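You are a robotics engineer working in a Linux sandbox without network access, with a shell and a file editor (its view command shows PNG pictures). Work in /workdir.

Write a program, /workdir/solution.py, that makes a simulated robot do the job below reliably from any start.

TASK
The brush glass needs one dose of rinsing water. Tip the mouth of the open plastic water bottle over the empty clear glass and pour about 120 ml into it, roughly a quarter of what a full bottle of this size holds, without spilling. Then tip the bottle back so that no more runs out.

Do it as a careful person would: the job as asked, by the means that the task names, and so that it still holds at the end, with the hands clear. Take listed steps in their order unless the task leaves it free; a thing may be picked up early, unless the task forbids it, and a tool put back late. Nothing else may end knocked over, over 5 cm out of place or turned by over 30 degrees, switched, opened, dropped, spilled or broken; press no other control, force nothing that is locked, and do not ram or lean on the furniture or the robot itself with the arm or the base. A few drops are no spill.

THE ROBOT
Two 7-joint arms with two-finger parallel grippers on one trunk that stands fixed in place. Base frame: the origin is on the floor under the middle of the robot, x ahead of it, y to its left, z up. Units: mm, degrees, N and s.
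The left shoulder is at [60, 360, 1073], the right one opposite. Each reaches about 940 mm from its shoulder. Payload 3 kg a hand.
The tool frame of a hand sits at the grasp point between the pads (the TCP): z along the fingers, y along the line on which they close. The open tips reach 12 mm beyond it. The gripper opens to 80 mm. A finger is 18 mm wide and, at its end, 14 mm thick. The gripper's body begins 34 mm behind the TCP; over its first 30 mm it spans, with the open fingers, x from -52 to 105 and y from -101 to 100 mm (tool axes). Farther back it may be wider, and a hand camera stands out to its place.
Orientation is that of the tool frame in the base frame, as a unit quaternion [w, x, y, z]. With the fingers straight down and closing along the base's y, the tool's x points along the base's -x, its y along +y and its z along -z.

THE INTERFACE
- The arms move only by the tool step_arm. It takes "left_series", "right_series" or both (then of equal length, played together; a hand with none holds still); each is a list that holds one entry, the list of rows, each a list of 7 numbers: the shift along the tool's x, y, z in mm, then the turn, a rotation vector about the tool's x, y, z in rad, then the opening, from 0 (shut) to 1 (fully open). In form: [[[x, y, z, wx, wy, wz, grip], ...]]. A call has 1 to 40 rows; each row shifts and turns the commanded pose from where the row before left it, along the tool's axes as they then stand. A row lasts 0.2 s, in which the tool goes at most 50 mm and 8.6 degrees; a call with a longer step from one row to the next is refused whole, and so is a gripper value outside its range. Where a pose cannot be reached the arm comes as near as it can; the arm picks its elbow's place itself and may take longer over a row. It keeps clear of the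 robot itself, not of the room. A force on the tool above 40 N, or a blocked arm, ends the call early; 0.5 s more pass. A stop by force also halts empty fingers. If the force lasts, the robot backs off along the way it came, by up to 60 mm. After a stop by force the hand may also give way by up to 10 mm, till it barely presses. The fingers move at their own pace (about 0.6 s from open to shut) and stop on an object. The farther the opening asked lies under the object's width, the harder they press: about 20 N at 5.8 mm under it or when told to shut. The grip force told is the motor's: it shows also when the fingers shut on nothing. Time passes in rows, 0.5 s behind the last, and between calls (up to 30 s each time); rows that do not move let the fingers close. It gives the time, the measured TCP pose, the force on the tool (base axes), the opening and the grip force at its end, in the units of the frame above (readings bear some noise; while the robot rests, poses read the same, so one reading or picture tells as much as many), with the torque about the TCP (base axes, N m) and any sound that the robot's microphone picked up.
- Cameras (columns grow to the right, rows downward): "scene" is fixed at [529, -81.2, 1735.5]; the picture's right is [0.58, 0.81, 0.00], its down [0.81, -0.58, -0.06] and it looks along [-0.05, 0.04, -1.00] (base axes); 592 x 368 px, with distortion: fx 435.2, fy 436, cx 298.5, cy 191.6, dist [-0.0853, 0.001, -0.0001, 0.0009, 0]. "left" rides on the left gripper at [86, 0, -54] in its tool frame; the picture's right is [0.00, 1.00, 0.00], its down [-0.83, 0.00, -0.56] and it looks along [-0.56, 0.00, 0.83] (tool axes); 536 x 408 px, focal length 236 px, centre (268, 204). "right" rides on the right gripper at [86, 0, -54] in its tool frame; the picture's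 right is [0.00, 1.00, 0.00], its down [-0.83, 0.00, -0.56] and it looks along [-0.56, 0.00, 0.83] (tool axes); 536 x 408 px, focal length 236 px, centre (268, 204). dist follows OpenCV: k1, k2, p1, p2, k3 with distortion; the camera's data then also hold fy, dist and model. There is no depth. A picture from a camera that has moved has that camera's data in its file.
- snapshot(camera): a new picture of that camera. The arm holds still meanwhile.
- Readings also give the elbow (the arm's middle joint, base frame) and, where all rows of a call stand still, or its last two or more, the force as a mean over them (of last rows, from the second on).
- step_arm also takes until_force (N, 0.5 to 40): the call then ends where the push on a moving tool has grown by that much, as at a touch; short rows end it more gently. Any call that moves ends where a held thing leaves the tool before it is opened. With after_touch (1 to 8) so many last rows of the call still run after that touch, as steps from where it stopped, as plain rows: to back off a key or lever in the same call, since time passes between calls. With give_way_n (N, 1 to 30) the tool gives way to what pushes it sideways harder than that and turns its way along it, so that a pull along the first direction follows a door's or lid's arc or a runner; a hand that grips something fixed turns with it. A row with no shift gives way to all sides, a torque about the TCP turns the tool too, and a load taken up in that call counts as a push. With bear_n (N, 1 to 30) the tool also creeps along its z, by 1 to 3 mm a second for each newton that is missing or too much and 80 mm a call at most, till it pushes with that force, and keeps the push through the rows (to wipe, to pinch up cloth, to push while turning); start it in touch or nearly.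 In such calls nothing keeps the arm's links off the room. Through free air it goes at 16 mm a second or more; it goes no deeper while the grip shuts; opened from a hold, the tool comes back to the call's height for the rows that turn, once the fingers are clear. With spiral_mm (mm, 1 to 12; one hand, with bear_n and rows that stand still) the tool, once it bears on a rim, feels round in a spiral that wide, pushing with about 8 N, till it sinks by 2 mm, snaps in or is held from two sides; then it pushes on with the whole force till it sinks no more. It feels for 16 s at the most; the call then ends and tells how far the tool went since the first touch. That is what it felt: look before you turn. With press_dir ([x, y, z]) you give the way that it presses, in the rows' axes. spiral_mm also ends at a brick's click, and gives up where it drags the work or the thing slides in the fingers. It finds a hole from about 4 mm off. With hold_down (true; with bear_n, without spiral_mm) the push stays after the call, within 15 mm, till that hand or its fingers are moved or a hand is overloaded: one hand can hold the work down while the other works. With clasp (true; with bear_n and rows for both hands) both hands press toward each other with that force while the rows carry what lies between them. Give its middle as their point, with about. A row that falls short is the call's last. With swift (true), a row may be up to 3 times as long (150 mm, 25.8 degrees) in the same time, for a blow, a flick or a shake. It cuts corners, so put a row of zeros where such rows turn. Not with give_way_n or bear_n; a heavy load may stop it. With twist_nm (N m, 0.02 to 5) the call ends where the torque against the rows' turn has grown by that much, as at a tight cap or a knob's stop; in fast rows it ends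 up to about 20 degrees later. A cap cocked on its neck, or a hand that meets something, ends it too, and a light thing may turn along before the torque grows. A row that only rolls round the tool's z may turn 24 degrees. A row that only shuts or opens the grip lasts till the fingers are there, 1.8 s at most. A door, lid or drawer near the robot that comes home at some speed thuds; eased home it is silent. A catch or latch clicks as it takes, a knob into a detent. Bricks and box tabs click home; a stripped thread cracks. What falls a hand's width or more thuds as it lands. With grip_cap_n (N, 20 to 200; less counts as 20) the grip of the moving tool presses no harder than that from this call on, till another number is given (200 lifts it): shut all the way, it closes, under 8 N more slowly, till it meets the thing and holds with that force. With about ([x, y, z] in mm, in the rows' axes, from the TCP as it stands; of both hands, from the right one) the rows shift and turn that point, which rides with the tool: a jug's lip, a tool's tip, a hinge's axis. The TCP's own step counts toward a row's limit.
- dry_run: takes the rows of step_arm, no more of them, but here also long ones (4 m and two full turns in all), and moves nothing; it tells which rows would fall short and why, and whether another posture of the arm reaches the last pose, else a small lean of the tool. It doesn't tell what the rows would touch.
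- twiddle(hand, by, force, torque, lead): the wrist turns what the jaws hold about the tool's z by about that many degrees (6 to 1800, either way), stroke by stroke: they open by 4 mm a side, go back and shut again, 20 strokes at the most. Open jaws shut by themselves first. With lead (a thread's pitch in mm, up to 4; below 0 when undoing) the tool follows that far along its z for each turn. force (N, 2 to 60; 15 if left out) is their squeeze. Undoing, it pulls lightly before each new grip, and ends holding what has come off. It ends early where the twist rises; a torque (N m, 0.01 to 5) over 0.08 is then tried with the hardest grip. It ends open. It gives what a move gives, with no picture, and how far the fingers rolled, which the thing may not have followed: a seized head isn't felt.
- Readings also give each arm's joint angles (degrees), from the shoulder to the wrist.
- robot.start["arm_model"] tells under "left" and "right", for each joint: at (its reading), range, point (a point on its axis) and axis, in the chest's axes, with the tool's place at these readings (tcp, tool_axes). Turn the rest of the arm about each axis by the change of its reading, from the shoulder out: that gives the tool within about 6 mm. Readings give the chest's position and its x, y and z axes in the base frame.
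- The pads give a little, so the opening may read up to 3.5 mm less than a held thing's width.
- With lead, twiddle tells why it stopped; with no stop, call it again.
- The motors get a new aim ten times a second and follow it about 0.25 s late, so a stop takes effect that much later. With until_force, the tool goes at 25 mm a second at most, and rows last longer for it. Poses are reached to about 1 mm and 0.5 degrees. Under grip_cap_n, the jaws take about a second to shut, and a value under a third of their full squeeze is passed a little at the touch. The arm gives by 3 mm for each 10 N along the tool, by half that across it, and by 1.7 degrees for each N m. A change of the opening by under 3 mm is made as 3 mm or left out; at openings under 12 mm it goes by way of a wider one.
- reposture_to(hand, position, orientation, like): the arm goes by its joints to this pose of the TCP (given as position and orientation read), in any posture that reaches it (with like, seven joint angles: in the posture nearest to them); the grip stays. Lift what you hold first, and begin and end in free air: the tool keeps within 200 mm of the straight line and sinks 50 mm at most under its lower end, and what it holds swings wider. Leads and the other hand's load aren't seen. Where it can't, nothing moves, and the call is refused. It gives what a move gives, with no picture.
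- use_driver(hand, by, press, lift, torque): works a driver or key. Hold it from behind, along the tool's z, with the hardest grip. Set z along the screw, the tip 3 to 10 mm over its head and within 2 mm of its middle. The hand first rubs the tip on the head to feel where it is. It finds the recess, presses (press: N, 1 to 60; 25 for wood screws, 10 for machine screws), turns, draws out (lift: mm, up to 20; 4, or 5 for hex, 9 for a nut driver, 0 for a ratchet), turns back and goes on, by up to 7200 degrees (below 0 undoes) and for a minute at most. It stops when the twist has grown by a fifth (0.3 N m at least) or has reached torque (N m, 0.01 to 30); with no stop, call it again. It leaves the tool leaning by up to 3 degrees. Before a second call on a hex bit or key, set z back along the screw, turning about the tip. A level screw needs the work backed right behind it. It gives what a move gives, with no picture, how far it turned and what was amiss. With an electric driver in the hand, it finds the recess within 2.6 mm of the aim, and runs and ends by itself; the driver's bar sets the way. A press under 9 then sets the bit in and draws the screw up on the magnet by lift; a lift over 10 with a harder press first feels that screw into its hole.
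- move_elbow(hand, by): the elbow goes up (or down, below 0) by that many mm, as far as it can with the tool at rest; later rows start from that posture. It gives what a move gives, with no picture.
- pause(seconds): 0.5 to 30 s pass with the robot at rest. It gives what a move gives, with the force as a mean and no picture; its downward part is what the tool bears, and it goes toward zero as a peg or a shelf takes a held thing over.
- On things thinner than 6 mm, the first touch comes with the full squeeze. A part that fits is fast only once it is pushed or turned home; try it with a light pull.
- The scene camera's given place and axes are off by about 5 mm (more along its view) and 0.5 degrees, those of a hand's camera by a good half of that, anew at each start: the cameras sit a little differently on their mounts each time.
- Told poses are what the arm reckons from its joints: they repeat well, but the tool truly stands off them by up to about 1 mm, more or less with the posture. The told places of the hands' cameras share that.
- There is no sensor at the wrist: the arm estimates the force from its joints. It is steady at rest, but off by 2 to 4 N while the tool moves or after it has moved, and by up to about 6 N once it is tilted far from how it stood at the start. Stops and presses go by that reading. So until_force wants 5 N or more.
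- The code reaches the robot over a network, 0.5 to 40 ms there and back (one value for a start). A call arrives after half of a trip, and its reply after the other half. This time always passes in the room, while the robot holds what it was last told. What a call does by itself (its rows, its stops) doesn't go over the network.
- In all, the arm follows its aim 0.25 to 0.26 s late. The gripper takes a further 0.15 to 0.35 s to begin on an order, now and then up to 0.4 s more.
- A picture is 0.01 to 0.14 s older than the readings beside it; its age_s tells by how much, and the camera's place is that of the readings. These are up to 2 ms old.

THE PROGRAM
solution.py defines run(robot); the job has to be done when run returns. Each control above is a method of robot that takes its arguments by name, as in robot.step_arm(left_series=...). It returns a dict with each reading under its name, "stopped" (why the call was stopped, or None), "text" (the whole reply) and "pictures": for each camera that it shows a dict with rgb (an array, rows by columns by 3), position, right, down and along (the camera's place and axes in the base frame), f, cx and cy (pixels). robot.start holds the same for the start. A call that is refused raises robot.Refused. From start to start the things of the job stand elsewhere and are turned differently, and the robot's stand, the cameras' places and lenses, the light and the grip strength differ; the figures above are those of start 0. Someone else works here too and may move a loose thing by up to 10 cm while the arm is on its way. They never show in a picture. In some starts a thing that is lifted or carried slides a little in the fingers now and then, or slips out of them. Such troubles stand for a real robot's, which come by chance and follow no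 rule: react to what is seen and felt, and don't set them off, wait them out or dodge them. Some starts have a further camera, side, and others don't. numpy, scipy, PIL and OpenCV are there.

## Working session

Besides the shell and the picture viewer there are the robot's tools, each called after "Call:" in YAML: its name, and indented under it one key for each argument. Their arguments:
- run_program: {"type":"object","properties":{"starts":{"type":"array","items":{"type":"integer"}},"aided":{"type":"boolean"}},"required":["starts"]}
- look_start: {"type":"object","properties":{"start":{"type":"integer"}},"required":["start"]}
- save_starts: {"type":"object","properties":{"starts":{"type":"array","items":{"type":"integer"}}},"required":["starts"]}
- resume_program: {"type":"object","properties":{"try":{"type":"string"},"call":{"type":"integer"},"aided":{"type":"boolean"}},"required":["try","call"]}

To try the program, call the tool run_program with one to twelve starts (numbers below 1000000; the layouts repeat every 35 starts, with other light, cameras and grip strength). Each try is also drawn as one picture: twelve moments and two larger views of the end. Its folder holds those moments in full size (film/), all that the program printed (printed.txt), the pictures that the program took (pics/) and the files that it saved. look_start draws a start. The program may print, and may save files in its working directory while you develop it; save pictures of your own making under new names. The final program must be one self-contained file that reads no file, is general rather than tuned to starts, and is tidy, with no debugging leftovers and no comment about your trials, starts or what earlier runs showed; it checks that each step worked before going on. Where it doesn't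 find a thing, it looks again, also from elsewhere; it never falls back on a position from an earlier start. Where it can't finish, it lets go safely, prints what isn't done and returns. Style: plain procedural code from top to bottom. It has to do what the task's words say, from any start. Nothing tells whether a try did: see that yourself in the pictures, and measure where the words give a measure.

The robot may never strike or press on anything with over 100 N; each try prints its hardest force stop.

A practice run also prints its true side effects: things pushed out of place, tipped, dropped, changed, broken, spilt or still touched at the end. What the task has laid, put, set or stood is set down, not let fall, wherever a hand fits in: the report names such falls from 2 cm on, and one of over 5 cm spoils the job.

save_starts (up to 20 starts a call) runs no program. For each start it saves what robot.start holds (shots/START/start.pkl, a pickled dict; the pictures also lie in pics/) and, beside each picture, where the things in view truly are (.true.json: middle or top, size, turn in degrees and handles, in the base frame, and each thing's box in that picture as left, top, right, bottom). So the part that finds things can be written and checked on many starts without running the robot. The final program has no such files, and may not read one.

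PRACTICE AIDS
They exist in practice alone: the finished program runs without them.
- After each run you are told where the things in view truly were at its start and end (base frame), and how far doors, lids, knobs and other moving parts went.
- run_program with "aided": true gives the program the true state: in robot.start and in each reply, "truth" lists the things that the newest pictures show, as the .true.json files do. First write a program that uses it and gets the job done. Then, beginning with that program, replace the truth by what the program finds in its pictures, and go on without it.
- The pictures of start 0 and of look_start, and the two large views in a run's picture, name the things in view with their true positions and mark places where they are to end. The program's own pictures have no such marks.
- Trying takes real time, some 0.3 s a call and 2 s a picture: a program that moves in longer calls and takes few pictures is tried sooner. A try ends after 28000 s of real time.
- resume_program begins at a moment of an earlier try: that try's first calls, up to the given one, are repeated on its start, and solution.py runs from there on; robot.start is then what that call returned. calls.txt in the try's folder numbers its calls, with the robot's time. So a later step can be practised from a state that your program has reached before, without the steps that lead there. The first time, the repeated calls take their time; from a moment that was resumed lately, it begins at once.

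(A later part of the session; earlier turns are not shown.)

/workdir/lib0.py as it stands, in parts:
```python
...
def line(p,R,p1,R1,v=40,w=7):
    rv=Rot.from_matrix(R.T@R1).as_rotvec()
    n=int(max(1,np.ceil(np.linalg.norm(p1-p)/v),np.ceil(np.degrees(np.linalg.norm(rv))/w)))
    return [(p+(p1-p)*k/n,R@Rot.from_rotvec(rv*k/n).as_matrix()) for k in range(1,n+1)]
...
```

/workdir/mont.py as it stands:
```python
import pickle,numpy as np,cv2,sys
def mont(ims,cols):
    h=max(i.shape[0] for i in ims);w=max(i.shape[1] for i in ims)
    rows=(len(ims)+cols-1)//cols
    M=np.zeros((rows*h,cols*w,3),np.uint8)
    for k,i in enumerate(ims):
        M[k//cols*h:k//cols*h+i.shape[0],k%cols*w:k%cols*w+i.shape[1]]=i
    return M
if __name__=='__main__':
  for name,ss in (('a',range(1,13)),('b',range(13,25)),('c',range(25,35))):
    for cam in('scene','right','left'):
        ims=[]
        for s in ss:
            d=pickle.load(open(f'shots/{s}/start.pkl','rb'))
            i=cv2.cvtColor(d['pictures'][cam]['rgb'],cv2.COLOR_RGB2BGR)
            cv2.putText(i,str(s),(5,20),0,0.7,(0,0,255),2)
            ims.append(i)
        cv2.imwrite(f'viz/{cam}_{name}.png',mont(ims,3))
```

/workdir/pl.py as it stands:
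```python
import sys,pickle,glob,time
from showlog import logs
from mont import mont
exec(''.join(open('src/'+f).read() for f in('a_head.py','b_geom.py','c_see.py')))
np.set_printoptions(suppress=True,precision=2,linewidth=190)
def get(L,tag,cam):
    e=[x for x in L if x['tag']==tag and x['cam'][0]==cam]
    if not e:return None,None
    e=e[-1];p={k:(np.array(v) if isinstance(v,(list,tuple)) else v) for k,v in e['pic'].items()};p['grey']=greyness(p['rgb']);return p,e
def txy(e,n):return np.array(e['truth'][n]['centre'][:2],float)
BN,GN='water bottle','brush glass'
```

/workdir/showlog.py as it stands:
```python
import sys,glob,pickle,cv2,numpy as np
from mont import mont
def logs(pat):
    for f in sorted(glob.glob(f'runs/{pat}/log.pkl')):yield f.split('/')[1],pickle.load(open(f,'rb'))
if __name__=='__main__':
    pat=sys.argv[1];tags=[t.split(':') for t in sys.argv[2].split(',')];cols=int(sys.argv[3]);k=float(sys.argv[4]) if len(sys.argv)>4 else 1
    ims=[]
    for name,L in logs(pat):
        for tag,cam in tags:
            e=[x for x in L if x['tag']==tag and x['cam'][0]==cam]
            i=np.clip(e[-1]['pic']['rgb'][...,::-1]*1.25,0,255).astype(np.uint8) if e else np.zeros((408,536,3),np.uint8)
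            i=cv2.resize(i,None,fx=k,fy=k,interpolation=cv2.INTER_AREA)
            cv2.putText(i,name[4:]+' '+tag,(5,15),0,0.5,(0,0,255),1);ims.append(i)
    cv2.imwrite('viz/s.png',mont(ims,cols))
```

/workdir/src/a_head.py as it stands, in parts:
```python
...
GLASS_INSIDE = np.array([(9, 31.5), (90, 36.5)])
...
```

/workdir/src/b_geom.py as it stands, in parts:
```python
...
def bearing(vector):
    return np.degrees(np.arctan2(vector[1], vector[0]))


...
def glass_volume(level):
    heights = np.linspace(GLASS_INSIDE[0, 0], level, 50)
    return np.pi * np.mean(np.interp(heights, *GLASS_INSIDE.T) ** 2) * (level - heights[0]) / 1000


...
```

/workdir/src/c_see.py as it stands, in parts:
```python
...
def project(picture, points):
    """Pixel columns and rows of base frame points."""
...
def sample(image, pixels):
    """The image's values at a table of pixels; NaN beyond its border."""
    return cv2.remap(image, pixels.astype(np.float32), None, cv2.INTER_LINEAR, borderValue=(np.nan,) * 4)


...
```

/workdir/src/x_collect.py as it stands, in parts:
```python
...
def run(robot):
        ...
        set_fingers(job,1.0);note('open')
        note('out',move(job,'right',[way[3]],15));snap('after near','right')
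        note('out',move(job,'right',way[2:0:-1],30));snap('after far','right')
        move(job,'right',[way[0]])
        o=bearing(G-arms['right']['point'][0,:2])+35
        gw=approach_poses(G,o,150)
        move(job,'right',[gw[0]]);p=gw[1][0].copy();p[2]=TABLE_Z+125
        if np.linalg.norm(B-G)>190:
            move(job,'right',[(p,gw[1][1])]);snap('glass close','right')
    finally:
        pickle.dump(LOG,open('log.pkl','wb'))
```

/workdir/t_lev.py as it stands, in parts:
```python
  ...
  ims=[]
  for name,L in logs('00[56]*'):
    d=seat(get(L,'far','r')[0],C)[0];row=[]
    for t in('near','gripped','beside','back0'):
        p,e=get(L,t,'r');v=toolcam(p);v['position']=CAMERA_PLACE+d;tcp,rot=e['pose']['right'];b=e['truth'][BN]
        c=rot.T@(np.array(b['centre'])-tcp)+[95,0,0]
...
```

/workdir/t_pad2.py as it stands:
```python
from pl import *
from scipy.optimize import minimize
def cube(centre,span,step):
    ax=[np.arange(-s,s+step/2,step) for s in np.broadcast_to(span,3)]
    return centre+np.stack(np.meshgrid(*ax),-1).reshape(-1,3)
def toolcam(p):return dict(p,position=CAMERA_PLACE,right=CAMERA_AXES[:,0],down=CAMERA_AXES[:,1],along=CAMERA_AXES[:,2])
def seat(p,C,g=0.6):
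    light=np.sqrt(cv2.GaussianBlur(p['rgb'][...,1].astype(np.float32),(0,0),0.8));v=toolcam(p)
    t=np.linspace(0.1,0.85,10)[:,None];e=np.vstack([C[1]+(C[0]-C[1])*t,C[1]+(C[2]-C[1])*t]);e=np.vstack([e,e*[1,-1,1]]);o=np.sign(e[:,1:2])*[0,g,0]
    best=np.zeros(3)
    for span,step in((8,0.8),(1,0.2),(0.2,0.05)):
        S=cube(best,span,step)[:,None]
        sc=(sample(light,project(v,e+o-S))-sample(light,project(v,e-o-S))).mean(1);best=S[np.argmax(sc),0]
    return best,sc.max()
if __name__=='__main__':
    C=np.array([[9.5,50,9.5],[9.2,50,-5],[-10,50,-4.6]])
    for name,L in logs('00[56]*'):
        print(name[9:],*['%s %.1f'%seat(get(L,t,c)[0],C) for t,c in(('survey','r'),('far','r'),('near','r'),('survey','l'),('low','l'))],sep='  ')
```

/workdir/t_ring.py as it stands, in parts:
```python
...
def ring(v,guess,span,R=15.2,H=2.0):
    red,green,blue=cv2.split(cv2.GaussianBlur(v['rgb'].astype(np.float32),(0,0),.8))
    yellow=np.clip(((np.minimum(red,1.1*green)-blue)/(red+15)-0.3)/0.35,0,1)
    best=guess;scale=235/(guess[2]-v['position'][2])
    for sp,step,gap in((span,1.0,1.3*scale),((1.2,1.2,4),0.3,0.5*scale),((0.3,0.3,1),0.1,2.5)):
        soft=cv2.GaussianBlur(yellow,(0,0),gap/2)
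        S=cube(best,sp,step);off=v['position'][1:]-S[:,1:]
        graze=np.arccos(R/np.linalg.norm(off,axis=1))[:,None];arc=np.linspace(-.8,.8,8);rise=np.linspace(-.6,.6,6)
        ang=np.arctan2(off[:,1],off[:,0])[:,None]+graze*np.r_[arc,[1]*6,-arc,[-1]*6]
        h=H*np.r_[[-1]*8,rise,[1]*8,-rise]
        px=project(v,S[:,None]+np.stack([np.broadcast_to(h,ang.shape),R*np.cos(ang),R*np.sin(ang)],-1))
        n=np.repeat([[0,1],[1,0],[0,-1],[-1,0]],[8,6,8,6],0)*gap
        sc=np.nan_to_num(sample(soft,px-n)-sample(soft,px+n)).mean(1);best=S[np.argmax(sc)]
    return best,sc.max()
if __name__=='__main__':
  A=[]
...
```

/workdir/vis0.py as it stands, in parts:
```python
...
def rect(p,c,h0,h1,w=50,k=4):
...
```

Call:
run_program:
  starts: [40,115,257,1031,5004,20021,77777,123456,300018,654321]
  aided: true

```text
start 40: the program ran to its end; ended at 73 s after 63 calls; force stops 0; side effects: none; picture: runs/007_start40/film.png
truly, at the start (base frame, mm): water bottle middle [696.0, 124.0, 866.0], turned -28.0 degrees; brush glass middle [873.0, -36.0, 806.0], turned -117.0 degrees; sharpener crank middle [575.0, 486.0, 811.0], turned to 0.0 degrees (shut 0.0, open 360.0); shavings tray middle [637.0, 423.0, 783.0], turned -45.0 degrees; lid middle [559.0, 134.0, 766.0], turned -45.0 degrees
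truly, at the end (base frame, mm): water bottle middle [695.0, 125.0, 866.0], turned -38.0 degrees; brush glass middle [873.0, -36.0, 806.0], turned -117.0 degrees; lid middle [559.0, 134.0, 766.0], turned -45.0 degrees; folding headphones middle [1206.0, -120.0, 784.0], turned -45.0 degrees; plain ear cup middle [1189.0, -156.0, 801.0], turned to 0.0 degrees (shut 0.0, open 95.0); eraser case lid middle [1073.0, 126.0, 787.0], turned to -0.0 degrees (shut 0.0, open 120.0); eraser case middle [1075.0, 127.0, 773.0], turned -45.0 degrees
truly, parts that move: sharpener crank turns from 0 (shut) to 360 (open) degrees: 0 at the start, 0 to 0 on the way, 0 at the end; eraser case lid turns from 0 (shut) to 120 (open) degrees: -0 at the start, -0 to -0 on the way, -0 at the end; plain ear cup turns from 0 (shut) to 95 (open) degrees: 0 at the start, 0 to 0 on the way, 0 at the end
slid 62.6 [-118.    0.    4.] [-123.2   -0.1    4.2] 59.3

start 115: the program ran to its end; ended at 71 s after 61 calls; force stops 0; side effects: none; picture: runs/007_start115/film.png
truly, at the start (base frame, mm): water bottle middle [682.0, 64.0, 866.0], turned 81.0 degrees; brush glass middle [799.0, -75.0, 806.0], turned -166.0 degrees; lid middle [629.0, 134.0, 766.0], turned -45.0 degrees
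truly, at the end (base frame, mm): water bottle middle [682.0, 64.0, 866.0], turned 80.0 degrees; brush glass middle [799.0, -75.0, 806.0], turned -166.0 degrees
truly, parts that move: sharpener crank turns from 0 (shut) to 360 (open) degrees: 0 at the start, 0 to 0 on the way, 0 at the end; eraser case lid turns from 0 (shut) to 120 (open) degrees: -0 at the start, -0 to -0 on the way, -0 at the end

start 257: the program crashed; ended at 28 s after 29 calls; force stops 1, the hardest at 50 N; side effects: water bottle tipped; picture: runs/007_start257/film.png
truly, at the start (base frame, mm): water bottle middle [601.0, 195.0, 866.0], turned -114.0 degrees; brush glass middle [742.0, 48.0, 806.0], turned 83.0 degrees; sharpener crank middle [575.0, 486.0, 811.0], turned to 0.0 degrees (shut 0.0, open 360.0); shavings tray middle [637.0, 423.0, 783.0], turned -45.0 degrees
truly, at the end (base frame, mm): water bottle middle [610.0, 82.0, 869.0], turned -120.0 degrees; brush glass middle [742.0, 48.0, 806.0], turned 83.0 degrees; lid middle [559.0, 135.0, 766.0], turned -45.0 degrees; shavings tray middle [637.0, 423.0, 783.0], turned -45.0 degrees; sharpener crank middle [575.0, 486.0, 811.0], turned to 0.0 degrees (shut 0.0, open 360.0); sponge middle [785.0, 502.0, 776.0]; eraser case lid middle [1073.0, 126.0, 787.0], turned to -0.0 degrees (shut 0.0, open 120.0); eraser case middle [1075.0, 128.0, 773.0], turned -45.0 degrees
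truly, parts that move: sharpener crank turns from 0 (shut) to 360 (open) degrees: 0 at the start, 0 to 0 on the way, 0 at the end; eraser case lid turns from 0 (shut) to 120 (open) degrees: -0 at the start, -0 to -0 on the way, -0 at the end
slid 18.6 [-118.    0.    4.] [-142.    -0.9    3.6] 58.5
slid 22.5 [-142.    0.    4.] [-170.7  -12.4   35.7] 35.3
NOT OK tip stopped in row 18 (right hand): the force on the tool passed its limit at 50 N (the readings are from after the stop); the commanded pose is now the measured one
slid 28.1 [-170.7    0.     4. ] [-197.4    2.3    0.4] 25.8
Traceback (most recent call last):
  File "solution.py", line 401, in run
    note('tip',tip(66,73,1));last=73
               ~~~^^^^^^^^^
  File "solution.py", line 399, in <lambda>
    tip=lambda a,b,s:play(job,'right',[pour_pose(G,pour,foot,t) for t in np.linspace(a,b,int(abs(b-a)/s)+2)[1:]])
                     ~~~~^^^^^^^^^^^^^^^^^^^^^^^^^^^^^^^^^^^^^^^^^^^^^^^^^^^^^^^^^^^^^^^^^^^^^^^^^^^^^^^^^^^^^^^^
  File "solution.py", line 308, in play
    job["reply"] = job["robot"].step_arm(**{hand + "_series": [rows[first:first + 40]]}, **options)
                   ~~~~~~~~~~~~~~~~~~~~~^^^^^^^^^^^^^^^^^^^^^^^^^^^^^^^^^^^^^^^^^^^^^^^^^^^^^^^^^^^
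Refused: row 1 steps farther than a row can; nothing moved

start 1031: the program ran to its end; ended at 74 s after 63 calls; force stops 0; side effects: none; picture: runs/007_start1031/film.png
truly, at the start (base frame, mm): water bottle middle [683.0, 102.0, 866.0], turned -86.0 degrees; brush glass middle [743.0, -108.0, 806.0], turned -43.0 degrees; lid middle [523.0, 170.0, 766.0], turned -45.0 degrees
truly, at the end (base frame, mm): water bottle middle [683.0, 102.0, 866.0], turned -85.0 degrees; brush glass middle [743.0, -108.0, 806.0], turned -43.0 degrees; lid middle [523.0, 170.0, 766.0], turned -45.0 degrees
truly, parts that move: eraser case lid turns from 0 (shut) to 120 (open) degrees: -0 at the start, -0 to -0 on the way, -0 at the end; sharpener crank turns from 0 (shut) to 360 (open) degrees: 0 at the start, 0 to 0 on the way, 0 at the end

start 5004: the program ran to its end; ended at 80 s after 63 calls; force stops 0; side effects: none; picture: runs/007_start5004/film.png
truly, at the start (base frame, mm): water bottle middle [607.0, 129.0, 866.0], turned 125.0 degrees; brush glass middle [962.0, -214.0, 806.0], turned 171.0 degrees; sharpener crank middle [575.0, 415.0, 811.0], turned to 0.0 degrees (shut 0.0, open 360.0); shavings tray middle [637.0, 353.0, 783.0], turned -45.0 degrees; lid middle [559.0, 64.0, 766.0], turned -45.0 degrees
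truly, at the end (base frame, mm): water bottle middle [607.0, 128.0, 866.0], turned 125.0 degrees; brush glass middle [962.0, -214.0, 806.0], turned 171.0 degrees; plain ear cup middle [1189.0, -227.0, 801.0], turned to 0.0 degrees (shut 0.0, open 95.0); folding headphones middle [1206.0, -190.0, 784.0], turned -45.0 degrees; eraser case lid middle [1073.0, 55.0, 787.0], turned to -0.0 degrees (shut 0.0, open 120.0); eraser case middle [1075.0, 57.0, 773.0], turned -45.0 degrees; keyed ear cup middle [1239.0, -147.0, 800.0], turned to 0.0 degrees (shut 0.0, open 95.0); white block eraser middle [1100.0, 209.0, 770.0], turned -39.0 degrees
truly, parts that move: sharpener crank turns from 0 (shut) to 360 (open) degrees: 0 at the start, 0 to 0 on the way, 0 at the end; eraser case lid turns from 0 (shut) to 120 (open) degrees: -0 at the start, -0 to -0 on the way, -0 at the end; plain ear cup turns from 0 (shut) to 95 (open) degrees: 0 at the start, 0 to 0 on the way, 0 at the end; keyed ear cup turns from 0 (shut) to 95 (open) degrees: 0 at the start, 0 to 0 on the way, 0 at the end

start 20021: the program ran to its end; ended at 71 s after 63 calls; force stops 0; side effects: none; picture: runs/007_start20021/film.png
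truly, at the start (base frame, mm): water bottle middle [701.0, 39.0, 866.0], turned -66.0 degrees; brush glass middle [825.0, -123.0, 806.0], turned 78.0 degrees; lid middle [523.0, 99.0, 766.0], turned -45.0 degrees
truly, at the end (base frame, mm): water bottle middle [702.0, 38.0, 866.0], turned -66.0 degrees; brush glass middle [825.0, -123.0, 806.0], turned 78.0 degrees; lid middle [523.0, 99.0, 766.0], turned -45.0 degrees; folding headphones middle [1171.0, -155.0, 784.0], turned -45.0 degrees; plain ear cup middle [1154.0, -191.0, 801.0], turned to 0.0 degrees (shut 0.0, open 95.0)
truly, parts that move: sharpener crank turns from 0 (shut) to 360 (open) degrees: 0 at the start, 0 to 0 on the way, 0 at the end; eraser case lid turns from 0 (shut) to 120 (open) degrees: -0 at the start, -0 to -0 on the way, -0 at the end; plain ear cup turns from 0 (shut) to 95 (open) degrees: 0 at the start, 0 to 0 on the way, 0 at the end

start 77777: the program ran to its end; ended at 69 s after 61 calls; force stops 0; side effects: none; picture: runs/007_start77777/film.png
truly, at the start (base frame, mm): water bottle middle [563.0, 34.0, 866.0], turned 148.0 degrees; brush glass middle [707.0, 4.0, 806.0], turned 134.0 degrees; shavings tray middle [637.0, 423.0, 783.0], turned -45.0 degrees; lid middle [559.0, 134.0, 766.0], turned -45.0 degrees; sharpener crank middle [575.0, 486.0, 811.0], turned to 0.0 degrees (shut 0.0, open 360.0); sponge middle [785.0, 502.0, 776.0]
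truly, at the end (base frame, mm): water bottle middle [562.0, 34.0, 866.0], turned 147.0 degrees; brush glass middle [707.0, 4.0, 806.0], turned 134.0 degrees; lid middle [559.0, 134.0, 766.0], turned -45.0 degrees; shavings tray middle [637.0, 423.0, 783.0], turned -45.0 degrees
truly, parts that move: sharpener crank turns from 0 (shut) to 360 (open) degrees: 0 at the start, 0 to 0 on the way, 0 at the end

start 123456: the program ran to its end; ended at 70 s after 61 calls; force stops 0; side effects: none; picture: runs/007_start123456/film.png
truly, at the start (base frame, mm): water bottle middle [730.0, 5.0, 866.0], turned 133.0 degrees; brush glass middle [909.0, -14.0, 806.0], turned 123.0 degrees; lid middle [594.0, 170.0, 766.0], turned -45.0 degrees
truly, at the end (base frame, mm): water bottle middle [730.0, 3.0, 866.0], turned 133.0 degrees; brush glass middle [909.0, -14.0, 806.0], turned 123.0 degrees; lid middle [594.0, 170.0, 766.0], turned -45.0 degrees; eraser case lid middle [1108.0, 161.0, 787.0], turned to -0.0 degrees (shut 0.0, open 120.0)
truly, parts that move: eraser case lid turns from 0 (shut) to 120 (open) degrees: -0 at the start, -0 to -0 on the way, -0 at the end; sharpener crank turns from 0 (shut) to 360 (open) degrees: 0 at the start, 0 to 0 on the way, 0 at the end; plain ear cup turns from 0 (shut) to 95 (open) degrees: 0 at the start, 0 to 0 on the way, 0 at the end

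start 300018: the program ran to its end; ended at 77 s after 63 calls; force stops 0; side effects: none; picture: runs/007_start300018/film.png
truly, at the start (base frame, mm): water bottle middle [478.0, 47.0, 866.0], turned -116.0 degrees; brush glass middle [831.0, -261.0, 806.0], turned 144.0 degrees; lid middle [523.0, 99.0, 766.0], turned -45.0 degrees
truly, at the end (base frame, mm): water bottle middle [478.0, 46.0, 866.0], turned -115.0 degrees; brush glass middle [831.0, -261.0, 806.0], turned 144.0 degrees
truly, parts that move: sharpener crank turns from 0 (shut) to 360 (open) degrees: 0 at the start, 0 to 0 on the way, 0 at the end; eraser case lid turns from 0 (shut) to 120 (open) degrees: -0 at the start, -0 to -0 on the way, -0 at the end; plain ear cup turns from 0 (shut) to 95 (open) degrees: 0 at the start, 0 to 0 on the way, 0 at the end

start 654321: the program ran to its end; ended at 76 s after 63 calls; force stops 0; side effects: none; picture: runs/007_start654321/film.png
truly, at the start (base frame, mm): water bottle middle [705.0, 29.0, 866.0], turned -69.0 degrees; brush glass middle [862.0, -275.0, 806.0], turned 51.0 degrees; lid middle [559.0, 64.0, 766.0], turned -45.0 degrees; shavings tray middle [637.0, 353.0, 783.0], turned -45.0 degrees; sharpener crank middle [575.0, 415.0, 811.0], turned to 0.0 degrees (shut 0.0, open 360.0)
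truly, at the end (base frame, mm): water bottle middle [705.0, 30.0, 866.0], turned -70.0 degrees; brush glass middle [862.0, -275.0, 806.0], turned 51.0 degrees
truly, parts that move: sharpener crank turns from 0 (shut) to 360 (open) degrees: 0 at the start, 0 to 0 on the way, 0 at the end; eraser case lid turns from 0 (shut) to 120 (open) degrees: -0 at the start, -0 to -0 on the way, -0 at the end; plain ear cup turns from 0 (shut) to 95 (open) degrees: 0 at the start, 0 to 0 on the way, 0 at the end
```

```bash
cd /workdir && cut -c1-260 runs/007_start257/log.txt | tail -16; cat runs/007_start257/calls.txt | cut -c1-150 | tail -18; python3 showlog.py '007_start257' 'gripped:r,lifted:r,beside:r,high2:l,low:l,t66:l' 3 0.9
```

```text
in True 12.9 None [9.9, 55.6, 34.6, 93.7, 121.6, 46.7, 11.2] 80.2 0.0 [-3.4, 3.3, -0.1] B [601.0, 195.0, 866.0] 0 inhand [-11.4  -1.1   4.8] G [742.0, 48.0, 806.0]
grip None 14.7 None [9.9, 55.5, 34.7, 93.8, 121.6, 46.7, 11.2] 60.0 26.8 [-2.9, 3.3, -0.8] B [601.0, 195.0, 866.0] 0 inhand [-12.1  -0.5   4.2] G [742.0, 48.0, 806.0]
snap gripped right None 14.7 None [9.9, 55.5, 34.7, 93.8, 121.6, 46.7, 11.2] 60.0 26.8 [-2.9, 3.3, -0.8] B [601.0, 195.0, 866.0] 0 inhand [-12.1  -0.5   4.2] G [742.0, 48.0, 806.0]
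snap park left None 14.7 None [9.9, 55.5, 34.7, 93.8, 121.6, 46.7, 11.2] 60.0 26.8 [-2.9, 3.3, -0.8] B [601.0, 195.0, 866.0] 0 inhand [-12.1  -0.5   4.2] G [742.0, 48.0, 806.0]
high True 16.3 None [9.9, 55.6, 34.7, 93.8, 121.6, 46.7, 11.2] 60.0 26.5 [-3.5, 3.2, -0.5] B [601.0, 195.0, 867.0] 0 inhand [-11.1  -0.6   4.3] G [742.0, 48.0, 806.0]
snap high left None 16.3 None [9.9, 55.6, 34.7, 93.8, 121.6, 46.7, 11.2] 60.0 26.5 [-3.5, 3.2, -0.5] B [601.0, 195.0, 867.0] 0 inhand [-11.1  -0.6   4.3] G [742.0, 48.0, 806.0]
lift True 18.6 None [9.1, 52.6, 35.7, 95.3, 122.1, 45.6, 12.3] 58.5 26.8 [-2.3, 6.3, -0.5] B [600.0, 195.0, 867.0] 0 inhand [-36.   -0.9   3.6] G [742.0, 48.0, 806.0]
snap lifted right None 18.6 None [9.1, 52.6, 35.7, 95.3, 122.1, 45.6, 12.3] 58.5 26.8 [-2.3, 6.3, -0.5] B [600.0, 195.0, 867.0] 0 inhand [-36.   -0.9   3.6] G [742.0, 48.0, 806.0]
carry True 22.5 None [-3.2, 42.3, 35.2, 109.0, 118.9, 52.0, 15.6] 35.3 26.7 [-4.1, 5.4, 0.0] B [623.0, 114.0, 862.0] 35 inhand [-64.7 -12.4  35.7] G [742.0, 48.0, 806.0]
snap beside right None 22.5 None [-3.2, 42.3, 35.2, 109.0, 118.9, 52.0, 15.6] 35.3 26.7 [-4.1, 5.4, 0.0] B [623.0, 114.0, 862.0] 35 inhand [-64.7 -12.4  35.7] G [742.0, 48.0, 806.0]
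snap high2 left None 22.5 None [-3.2, 42.3, 35.2, 109.0, 118.9, 52.0, 15.6] 35.3 26.7 [-4.1, 5.4, 0.0] B [623.0, 114.0, 862.0] 35 inhand [-64.7 -12.4  35.7] G [742.0, 48.0, 806.0]
low True 24.1 None [-3.2, 42.3, 35.2, 109.0, 119.0, 52.0, 15.6] 35.3 26.0 [-3.6, 4.3, 0.1] B [622.0, 114.0, 862.0] 35 inhand [-64.7 -13.3  35.6] G [742.0, 48.0, 806.0]
snap low left None 24.1 None [-3.2, 42.3, 35.2, 109.0, 119.0, 52.0, 15.6] 35.3 26.0 [-3.6, 4.3, 0.1] B [622.0, 114.0, 862.0] 35 inhand [-64.7 -13.3  35.6] G [742.0, 48.0, 806.0]
tip False 28.1 stopped in row 18 (right hand): the force on the tool passed its limit at 50 N (the readings are from after the stop); the commanded pose is now the measured one [-6.9, 46.0, 38.3, 103.1, 113.1, 49.1, 60.3] 25.8 27.1 [-2.6, 5.7, -4.1] B [609.0, 
snap t66 left None 28.1 stopped in row 18 (right hand): the force on the tool passed its limit at 50 N (the readings are from after the stop); the commanded pose is now the measured one [-6.9, 46.0, 38.3, 103.1, 113.1, 49.1, 60.3] 25.8 27.1 [-2.6, 5.7, -4.1] B
snap t66 right None 28.1 stopped in row 18 (right hand): the force on the tool passed its limit at 50 N (the readings are from after the stop); the commanded pose is now the measured one [-6.9, 46.0, 38.3, 103.1, 113.1, 49.1, 60.3] 25.8 27.1 [-2.6, 5.7, -4.1] 
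11 11.5 s snapshot
12 12.9 s step_arm
13 14.7 s step_arm
14 14.8 s snapshot
15 14.8 s snapshot
16 16.3 s reposture_to
17 16.3 s snapshot
18 18.6 s step_arm
19 18.6 s snapshot
20 20.1 s step_arm
21 22.5 s step_arm
22 22.5 s snapshot
23 22.6 s snapshot
24 24.1 s step_arm
25 24.2 s snapshot
26 28.1 s step_arm
27 28.2 s snapshot
28 28.2 s snapshot
```

View /workdir/viz/s.png

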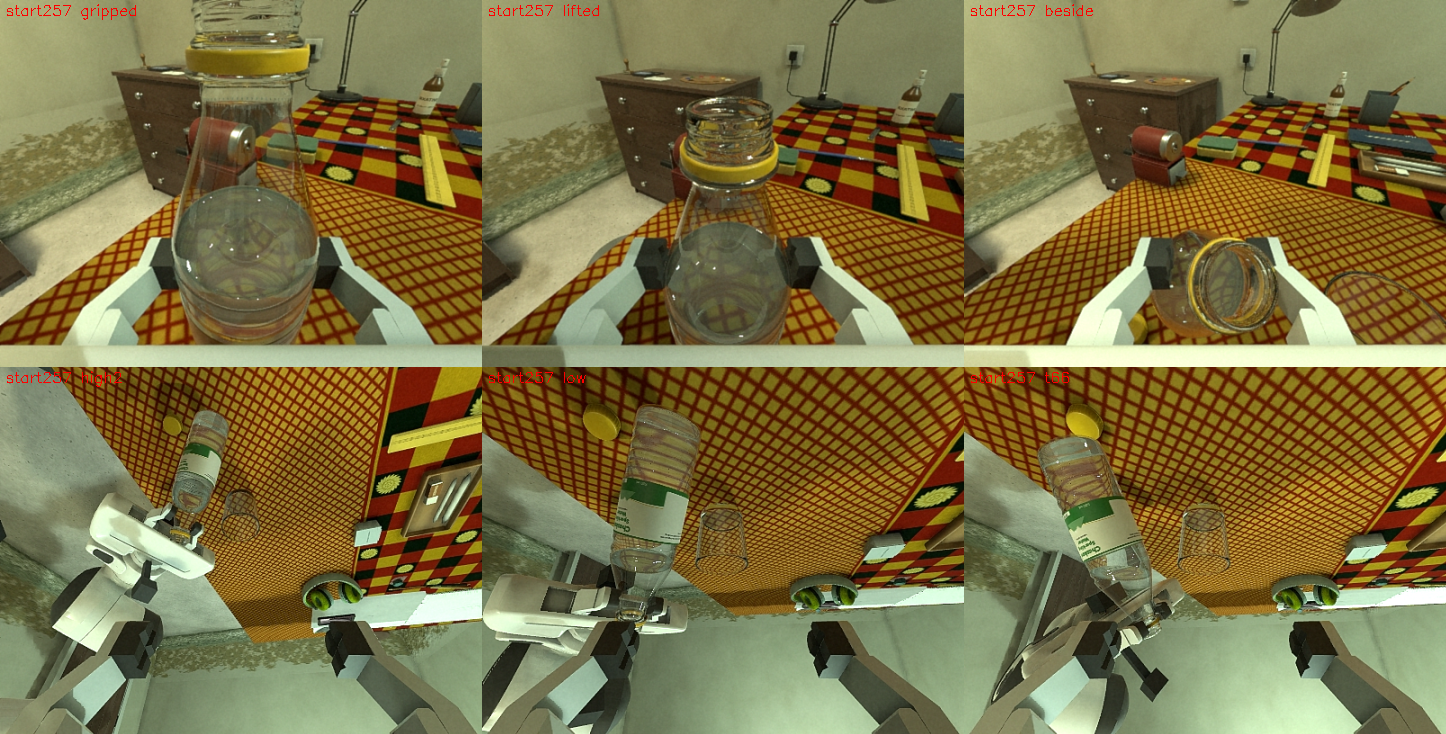

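```bash
cd /workdir && sed -i "s/logs('00\[56\]\*')/logs(sys.argv[1])/; s/        p,e=get(L,t,'r');v=toolcam/        p,e=get(L,t,'r')\n        if p is None:continue\n        v=toolcam/" t_lev.py && python3 t_lev.py '007*'; cat > t_gl.py <<'E'
from pl import *
from vis0 import rect
ims=[]
for name,L in logs(sys.argv[1]):
    for t in('t66','t79 b','t81 a','t81 c','t83 a','t83 b','t83 c','back66'):
        p,e=get(L,t,'l');im=rect(p,txy(e,GN),-25,120,48,2.2);cv2.putText(im,t,(60,45),0,.5,(0,255,0),1);ims.append(im)
cv2.imwrite('viz/s.png',mont(ims,8))
E
python3 t_gl.py '007_start[1345]*[1568]'
```

```text
1031 141.0 (0.15 0.05@148) 140.0 (0.28 0.04@168) 139.8 (0.28 0.03@177) 113.0 (0.24 0.04@120)
115 141.2 (0.19 0.10@166) 140.5 (0.25 0.10@181) 140.5 (0.28 0.12@180) 113.0 (0.21 0.10@180)
123456 140.8 (0.21 0.04@158) 139.2 (0.27 0.02@147) 139.2 (0.28 0.01@167) 112.2 (0.23 0.04@138)
20021 141.2 (0.19 0.09@162) 141.2 (0.25 0.06@180) 141.2 (0.26 0.01@148) 114.5 (0.26 0.04@123)
257 141.5 (0.11 0.01@104) 140.5 (0.17 0.04@177) 112.8 (0.09 0.03@118)
300018 140.2 (0.04 0.02@146) 139.5 (0.25 0.01@184) 139.0 (0.29 0.05@180) 111.5 (0.23 0.04@137)
40 142.0 (0.14 0.11@161) 140.2 (0.26 0.10@178) 139.5 (0.28 0.04@180) 113.2 (0.25 0.04@168)
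5004 141.2 (0.12 0.04@161) 139.8 (0.17 0.06@178) 139.2 (0.22 0.12@160) 112.0 (0.26 0.12@159)
654321 161.5 (0.16 0.14@140) 139.8 (0.23 0.11@178) 139.8 (0.25 0.07@181) 111.8 (0.22 0.05@181)
77777 141.0 (0.14 0.05@160) 140.2 (0.24 0.05@182) 140.0 (0.24 0.06@180) 113.5 (0.23 0.05@180)
```

View /workdir/viz/s.png

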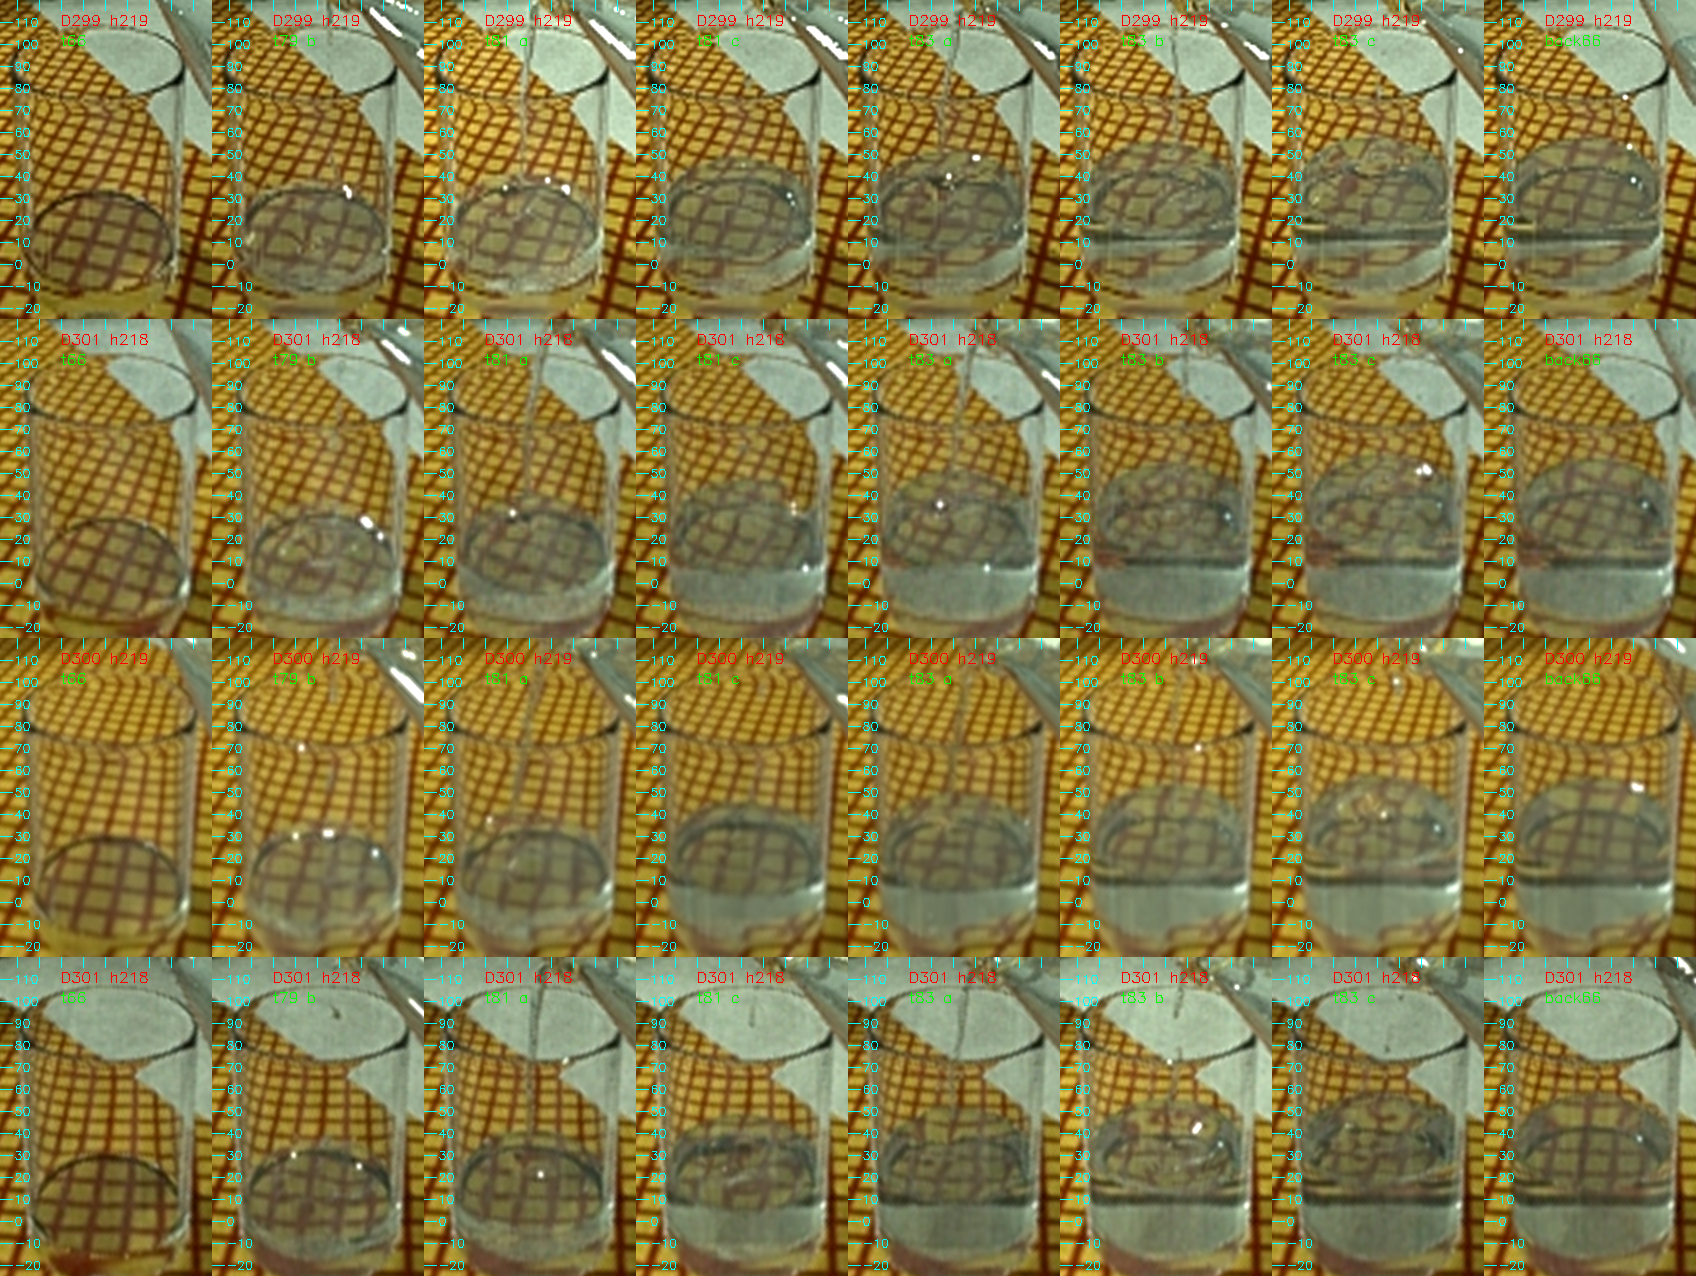

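```bash
cd /workdir && cat > t_avg.py <<'E'
from t_ring import *
def seated(p,e,hand,d):
    q=dict(p);q['position']=p['position']+e['pose'][hand][1]@d;return q
def rectf(p,c,h0,h1,w,k,img=None):
    v=np.r_[c[:2]-p['position'][:2],0];D=np.linalg.norm(v);v/=D;s=np.array([v[1],-v[0],0])
    a,h=np.meshgrid(np.arange(-w,w,1/k),np.arange(h1,h0,-1/k))
    X=np.r_[c[:2],760]+a[...,None]*s+h[...,None]*[0,0,1]
    return sample(p['rgb'].astype(np.float32) if img is None else img,project(p,X)),D,p['position'][2]-760
def ticks(im,h0,h1,w,k):
    im=np.ascontiguousarray(im)
    for hh in range(-20,int(h1),10):
        y=int((h1-hh)*k);cv2.line(im,(0,y),(12,y),(255,255,0),1);cv2.putText(im,str(hh),(14,y+4),0,.4,(255,255,0),1)
    for aa in range(-40,41,10):cv2.line(im,(int((aa+w)*k),0),(int((aa+w)*k),10),(255,255,0),1)
    return im
if __name__=='__main__':
  acc={}
  for name,L in logs('00[567]*'):
    if '257' in name:continue
    d=seat(get(L,'survey','l')[0],C)[0];dr=seat(get(L,'far','r')[0],C)[0]
    for t in('t66','t81 c','back66','glass close'):
        p,e=get(L,t,'r' if t[0]=='g' else 'l')
        if p is None:continue
        p=seated(p,e,'right',dr) if t[0]=='g' else seated(p,e,'left',d)
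        im,D,H=rectf(p,txy(e,GN),-45,130,50,4.2)
        if t[0]=='g' or abs(D-300)<12:acc.setdefault(t,[]).append((np.nan_to_num(im/np.nanmean(im)*90),D,H))
  ims=[]
  for t,a in acc.items():
    print(t,len(a),np.mean([x[1] for x in a]),np.std([x[1] for x in a]),np.mean([x[2] for x in a]))
    ims.append(ticks(np.clip(np.mean([x[0] for x in a],0)[...,::-1]*1.2,0,255).astype(np.uint8),-45,130,50,4.2))
  cv2.imwrite('viz/s.png',mont(ims,4))
E
python3 t_avg.py
```

```text
t66 23 302.8084493648755 3.08979343464124 219.92692198717546
t81 c 23 302.7763137754511 3.1215456050126438 219.92261535675098
back66 23 302.79992399596597 3.13398460270236 219.94448021623916
glass close 17 198.59932872965328 3.231251925274205 211.9399464827464
```

View /workdir/viz/s.png

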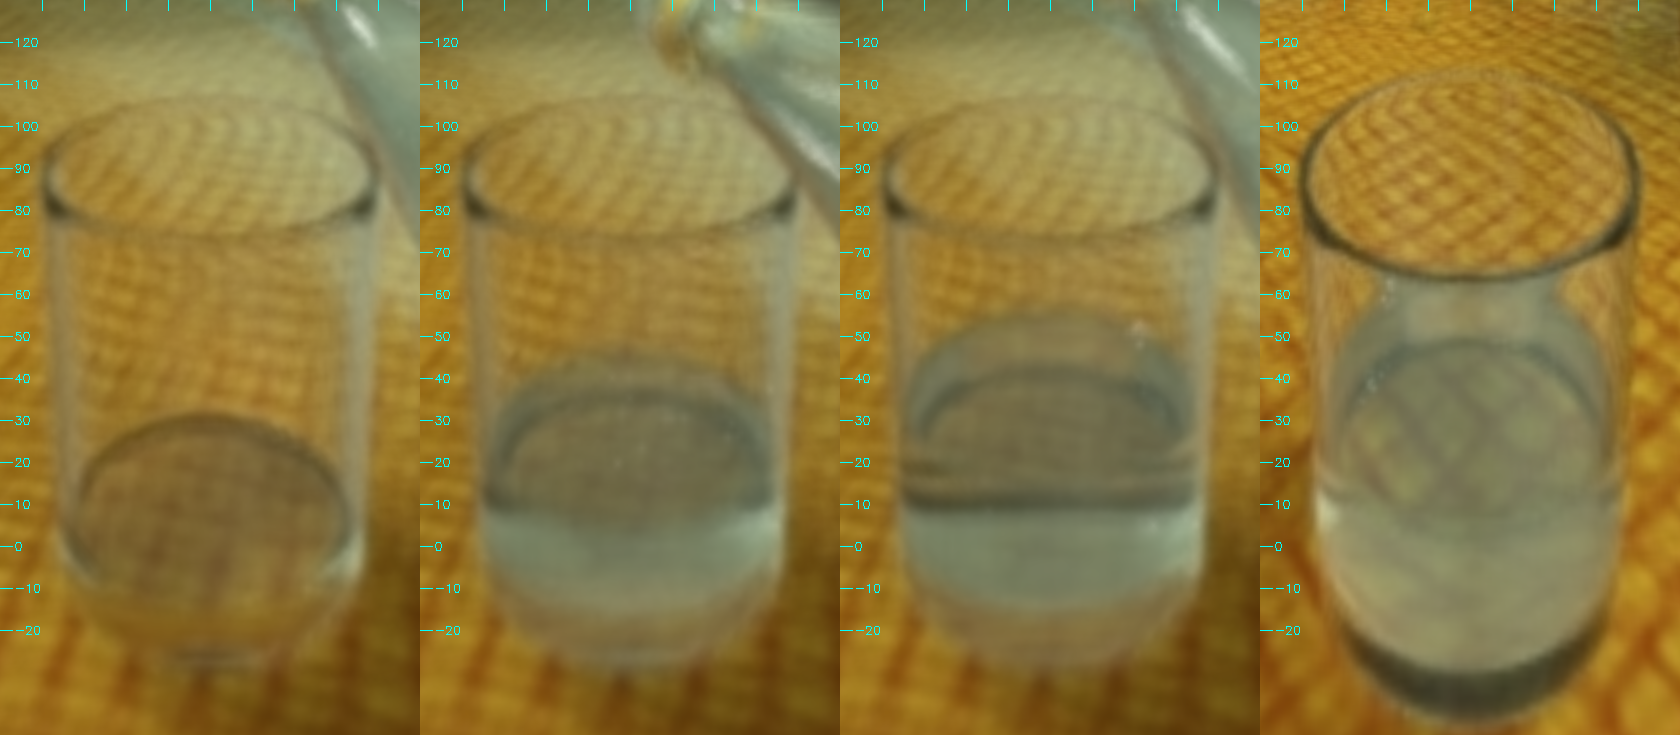

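```bash
cd /workdir && sed -i 's/^GLASS_OUTSIDE = .*/GLASS_OUTSIDE = np.array([(0, 35.5), (92, 39.3)])/; s/^GLASS_INSIDE = .*/GLASS_INSIDE = np.array([(10.8, 33.5), (92, 37.3)])/; s/^RING_HEIGHT, RING_RADIUS = .*/RING_HEIGHT, RING_RADIUS, RING_WIDTH = 201.0, 15.4, 4.0/' src/a_head.py && cat > t_gl2.py <<'E'
from t_avg import *
def chroma(p):
    im=cv2.GaussianBlur(p['rgb'].astype(np.float32),(0,0),0.8)+4
    return im/im.sum(2,keepdims=True)
def glass_level(p,ref,G):
    ch=np.linalg.norm(chroma(p)-chroma(ref),axis=2)
    cov=np.minimum(ch,0.06)/0.06
    hs=np.arange(12,85,0.25);r=np.interp(hs,*GLASS_INSIDE.T)[:,None];a=np.radians(bearing(G-p['position'][:2])+np.linspace(-62,62,40))
    P=np.stack([G[0]+r*np.cos(a),G[1]+r*np.sin(a),np.broadcast_to(760+hs[:,None],(len(hs),40))],-1)
    px=project(p,P);t=np.gradient(px,axis=1);n=t[...,::-1]*[-1,1]/np.linalg.norm(t,axis=2,keepdims=True)
    sc=sum((sample(cov,px-g*n)-sample(cov,px+g*n)).mean(1) for g in(1,2,3))/3;k=np.argmax(sc)
    return hs[k],sc[k],sc[np.abs(hs-hs[k])>7].max(),cov
if __name__=='__main__':
  ims=[]
  for name,L in logs('00[567]*'):
    if '257' in name:continue
    d=seat(get(L,'survey','l')[0],C)[0];ref,e=get(L,'t66','l');G=txy(e,GN);row=[]
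    for t in('t79 b','t81 a','t81 c','t83 a','t83 b','t83 c','back66'):
        p,e=get(L,t,'l');p=seated(p,e,'left',d);h,s,s2,cov=glass_level(p,ref,G);row.append('%3.0f(%.2f %.2f)'%(glass_volume(h),s,s2))
        if name[9:] in('3','22','26','2') and t in('t81 c','t83 c'):
            ims.append(np.clip(np.nan_to_num(rectf(p,G,-35,115,50,4)[0])[...,::-1]*1.4,0,255).astype(np.uint8));ims.append(np.dstack([np.nan_to_num(rectf(p,G,-35,115,50,4,cov)[0])*255]*3).astype(np.uint8))
    print(name[9:].ljust(7),*row)
  cv2.imwrite('viz/s.png',cv2.resize(mont(ims,8),None,fx=.5,fy=.5,interpolation=cv2.INTER_AREA))
E
python3 t_gl2.py
```

```text
0        18(0.66 0.12)  30(0.72 0.09)  60(0.72 0.18)  76(0.67 0.14)  89(0.77 0.10) 101(0.65 0.15)  98(0.78 0.12)
15       38(0.33 0.18)  47(0.33 0.20)  67(0.31 0.17)  83(0.32 0.19) 102(0.27 0.19) 118(0.22 0.19) 114(0.33 0.19)
2         4(0.49 0.23)  33(0.78 0.10)  59(0.83 0.09)  71(0.73 0.09)  86(0.78 0.11) 102(0.82 0.18)  96(0.82 0.10)
4        25(0.76 0.11)  42(0.71 0.15)  69(0.72 0.14)  82(0.67 0.13) 101(0.64 0.18) 114(0.61 0.11) 107(0.69 0.10)
11       18(0.64 0.21)  33(0.75 0.10)  71(0.80 0.14)  83(0.76 0.11) 101(0.74 0.19) 113(0.76 0.20) 112(0.83 0.17)
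13       24(0.60 0.17)  45(0.69 0.15)  76(0.66 0.19)  83(0.71 0.11) 101(0.71 0.12) 112(0.73 0.16) 108(0.80 0.11)
17       26(0.71 0.09)  38(0.64 0.11)  71(0.67 0.12)  79(0.72 0.13)  96(0.71 0.12) 106(0.65 0.17) 105(0.74 0.11)
22       32(0.78 0.13)  46(0.57 0.28)  80(0.47 0.26)  86(0.73 0.19) 105(0.75 0.16) 121(0.80 0.20) 114(0.70 0.15)
26       19(0.62 0.14)  41(0.59 0.16)  70(0.77 0.10)  83(0.61 0.13)  98(0.75 0.10) 111(0.65 0.15) 104(0.68 0.12)
29        5(0.54 0.21)  41(0.63 0.12)  70(0.72 0.13)  81(0.70 0.11)  92(0.77 0.12) 118(0.61 0.13) 105(0.61 0.18)
3        20(0.49 0.27)  43(0.63 0.15)  69(0.78 0.12)  81(0.67 0.15) 101(0.60 0.26) 111(0.56 0.22) 107(0.60 0.24)
32       27(0.74 0.11)  38(0.66 0.15)  61(0.76 0.13)  80(0.68 0.17)  91(0.80 0.10) 102(0.77 0.13) 101(0.81 0.11)
6         5(0.63 0.07)  36(0.56 0.15)  65(0.75 0.10)  77(0.60 0.17)  96(0.66 0.12) 110(0.70 0.13) 106(0.79 0.11)
7        20(0.73 0.14)  36(0.72 0.14)  60(0.54 0.22)  78(0.70 0.15)  95(0.78 0.09) 107(0.82 0.10) 101(0.80 0.10)
8        30(0.58 0.15)  46(0.67 0.10)  70(0.72 0.09)  82(0.66 0.07)  99(0.69 0.09) 113(0.69 0.11) 109(0.70 0.08)
9        23(0.79 0.07)  36(0.76 0.10)  66(0.70 0.18)  81(0.71 0.11)  92(0.77 0.16) 106(0.76 0.13) 104(0.75 0.13)
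1031     29(0.67 0.17)  43(0.74 0.09)  68(0.80 0.10)  82(0.74 0.10) 100(0.73 0.11) 108(0.79 0.16) 107(0.78 0.14)
115      21(0.73 0.12)  36(0.72 0.10)  67(0.64 0.15)  83(0.64 0.16)  98(0.76 0.15) 112(0.78 0.09) 105(0.77 0.10)
123456   42(0.58 0.17)  46(0.44 0.29)  77(0.56 0.22)  88(0.58 0.18) 109(0.61 0.20) 123(0.58 0.21) 120(0.70 0.17)
20021    18(0.75 0.14)  37(0.73 0.12)  66(0.79 0.14)  84(0.70 0.15)  98(0.79 0.12) 106(0.83 0.10) 106(0.78 0.13)
300018   37(0.70 0.16)  51(0.68 0.11)  78(0.74 0.08)  91(0.67 0.12) 108(0.64 0.15) 119(0.68 0.15) 114(0.58 0.14)
40       29(0.66 0.20)  39(0.69 0.10)  70(0.79 0.09)  83(0.73 0.08) 100(0.80 0.11) 114(0.84 0.18) 110(0.81 0.10)
5004     19(0.74 0.17)  36(0.72 0.21)  62(0.65 0.21)  77(0.67 0.20)  85(0.76 0.17) 105(0.74 0.16)  91(0.58 0.15)
654321   44(0.75 0.11)  58(0.71 0.10)  91(0.69 0.16) 107(0.65 0.19) 121(0.72 0.12) 134(0.72 0.16) 131(0.78 0.13)
77777    21(0.57 0.18)  30(0.73 0.13)  70(0.67 0.18)  80(0.71 0.15)  96(0.76 0.08) 109(0.80 0.08) 107(0.72 0.14)
```

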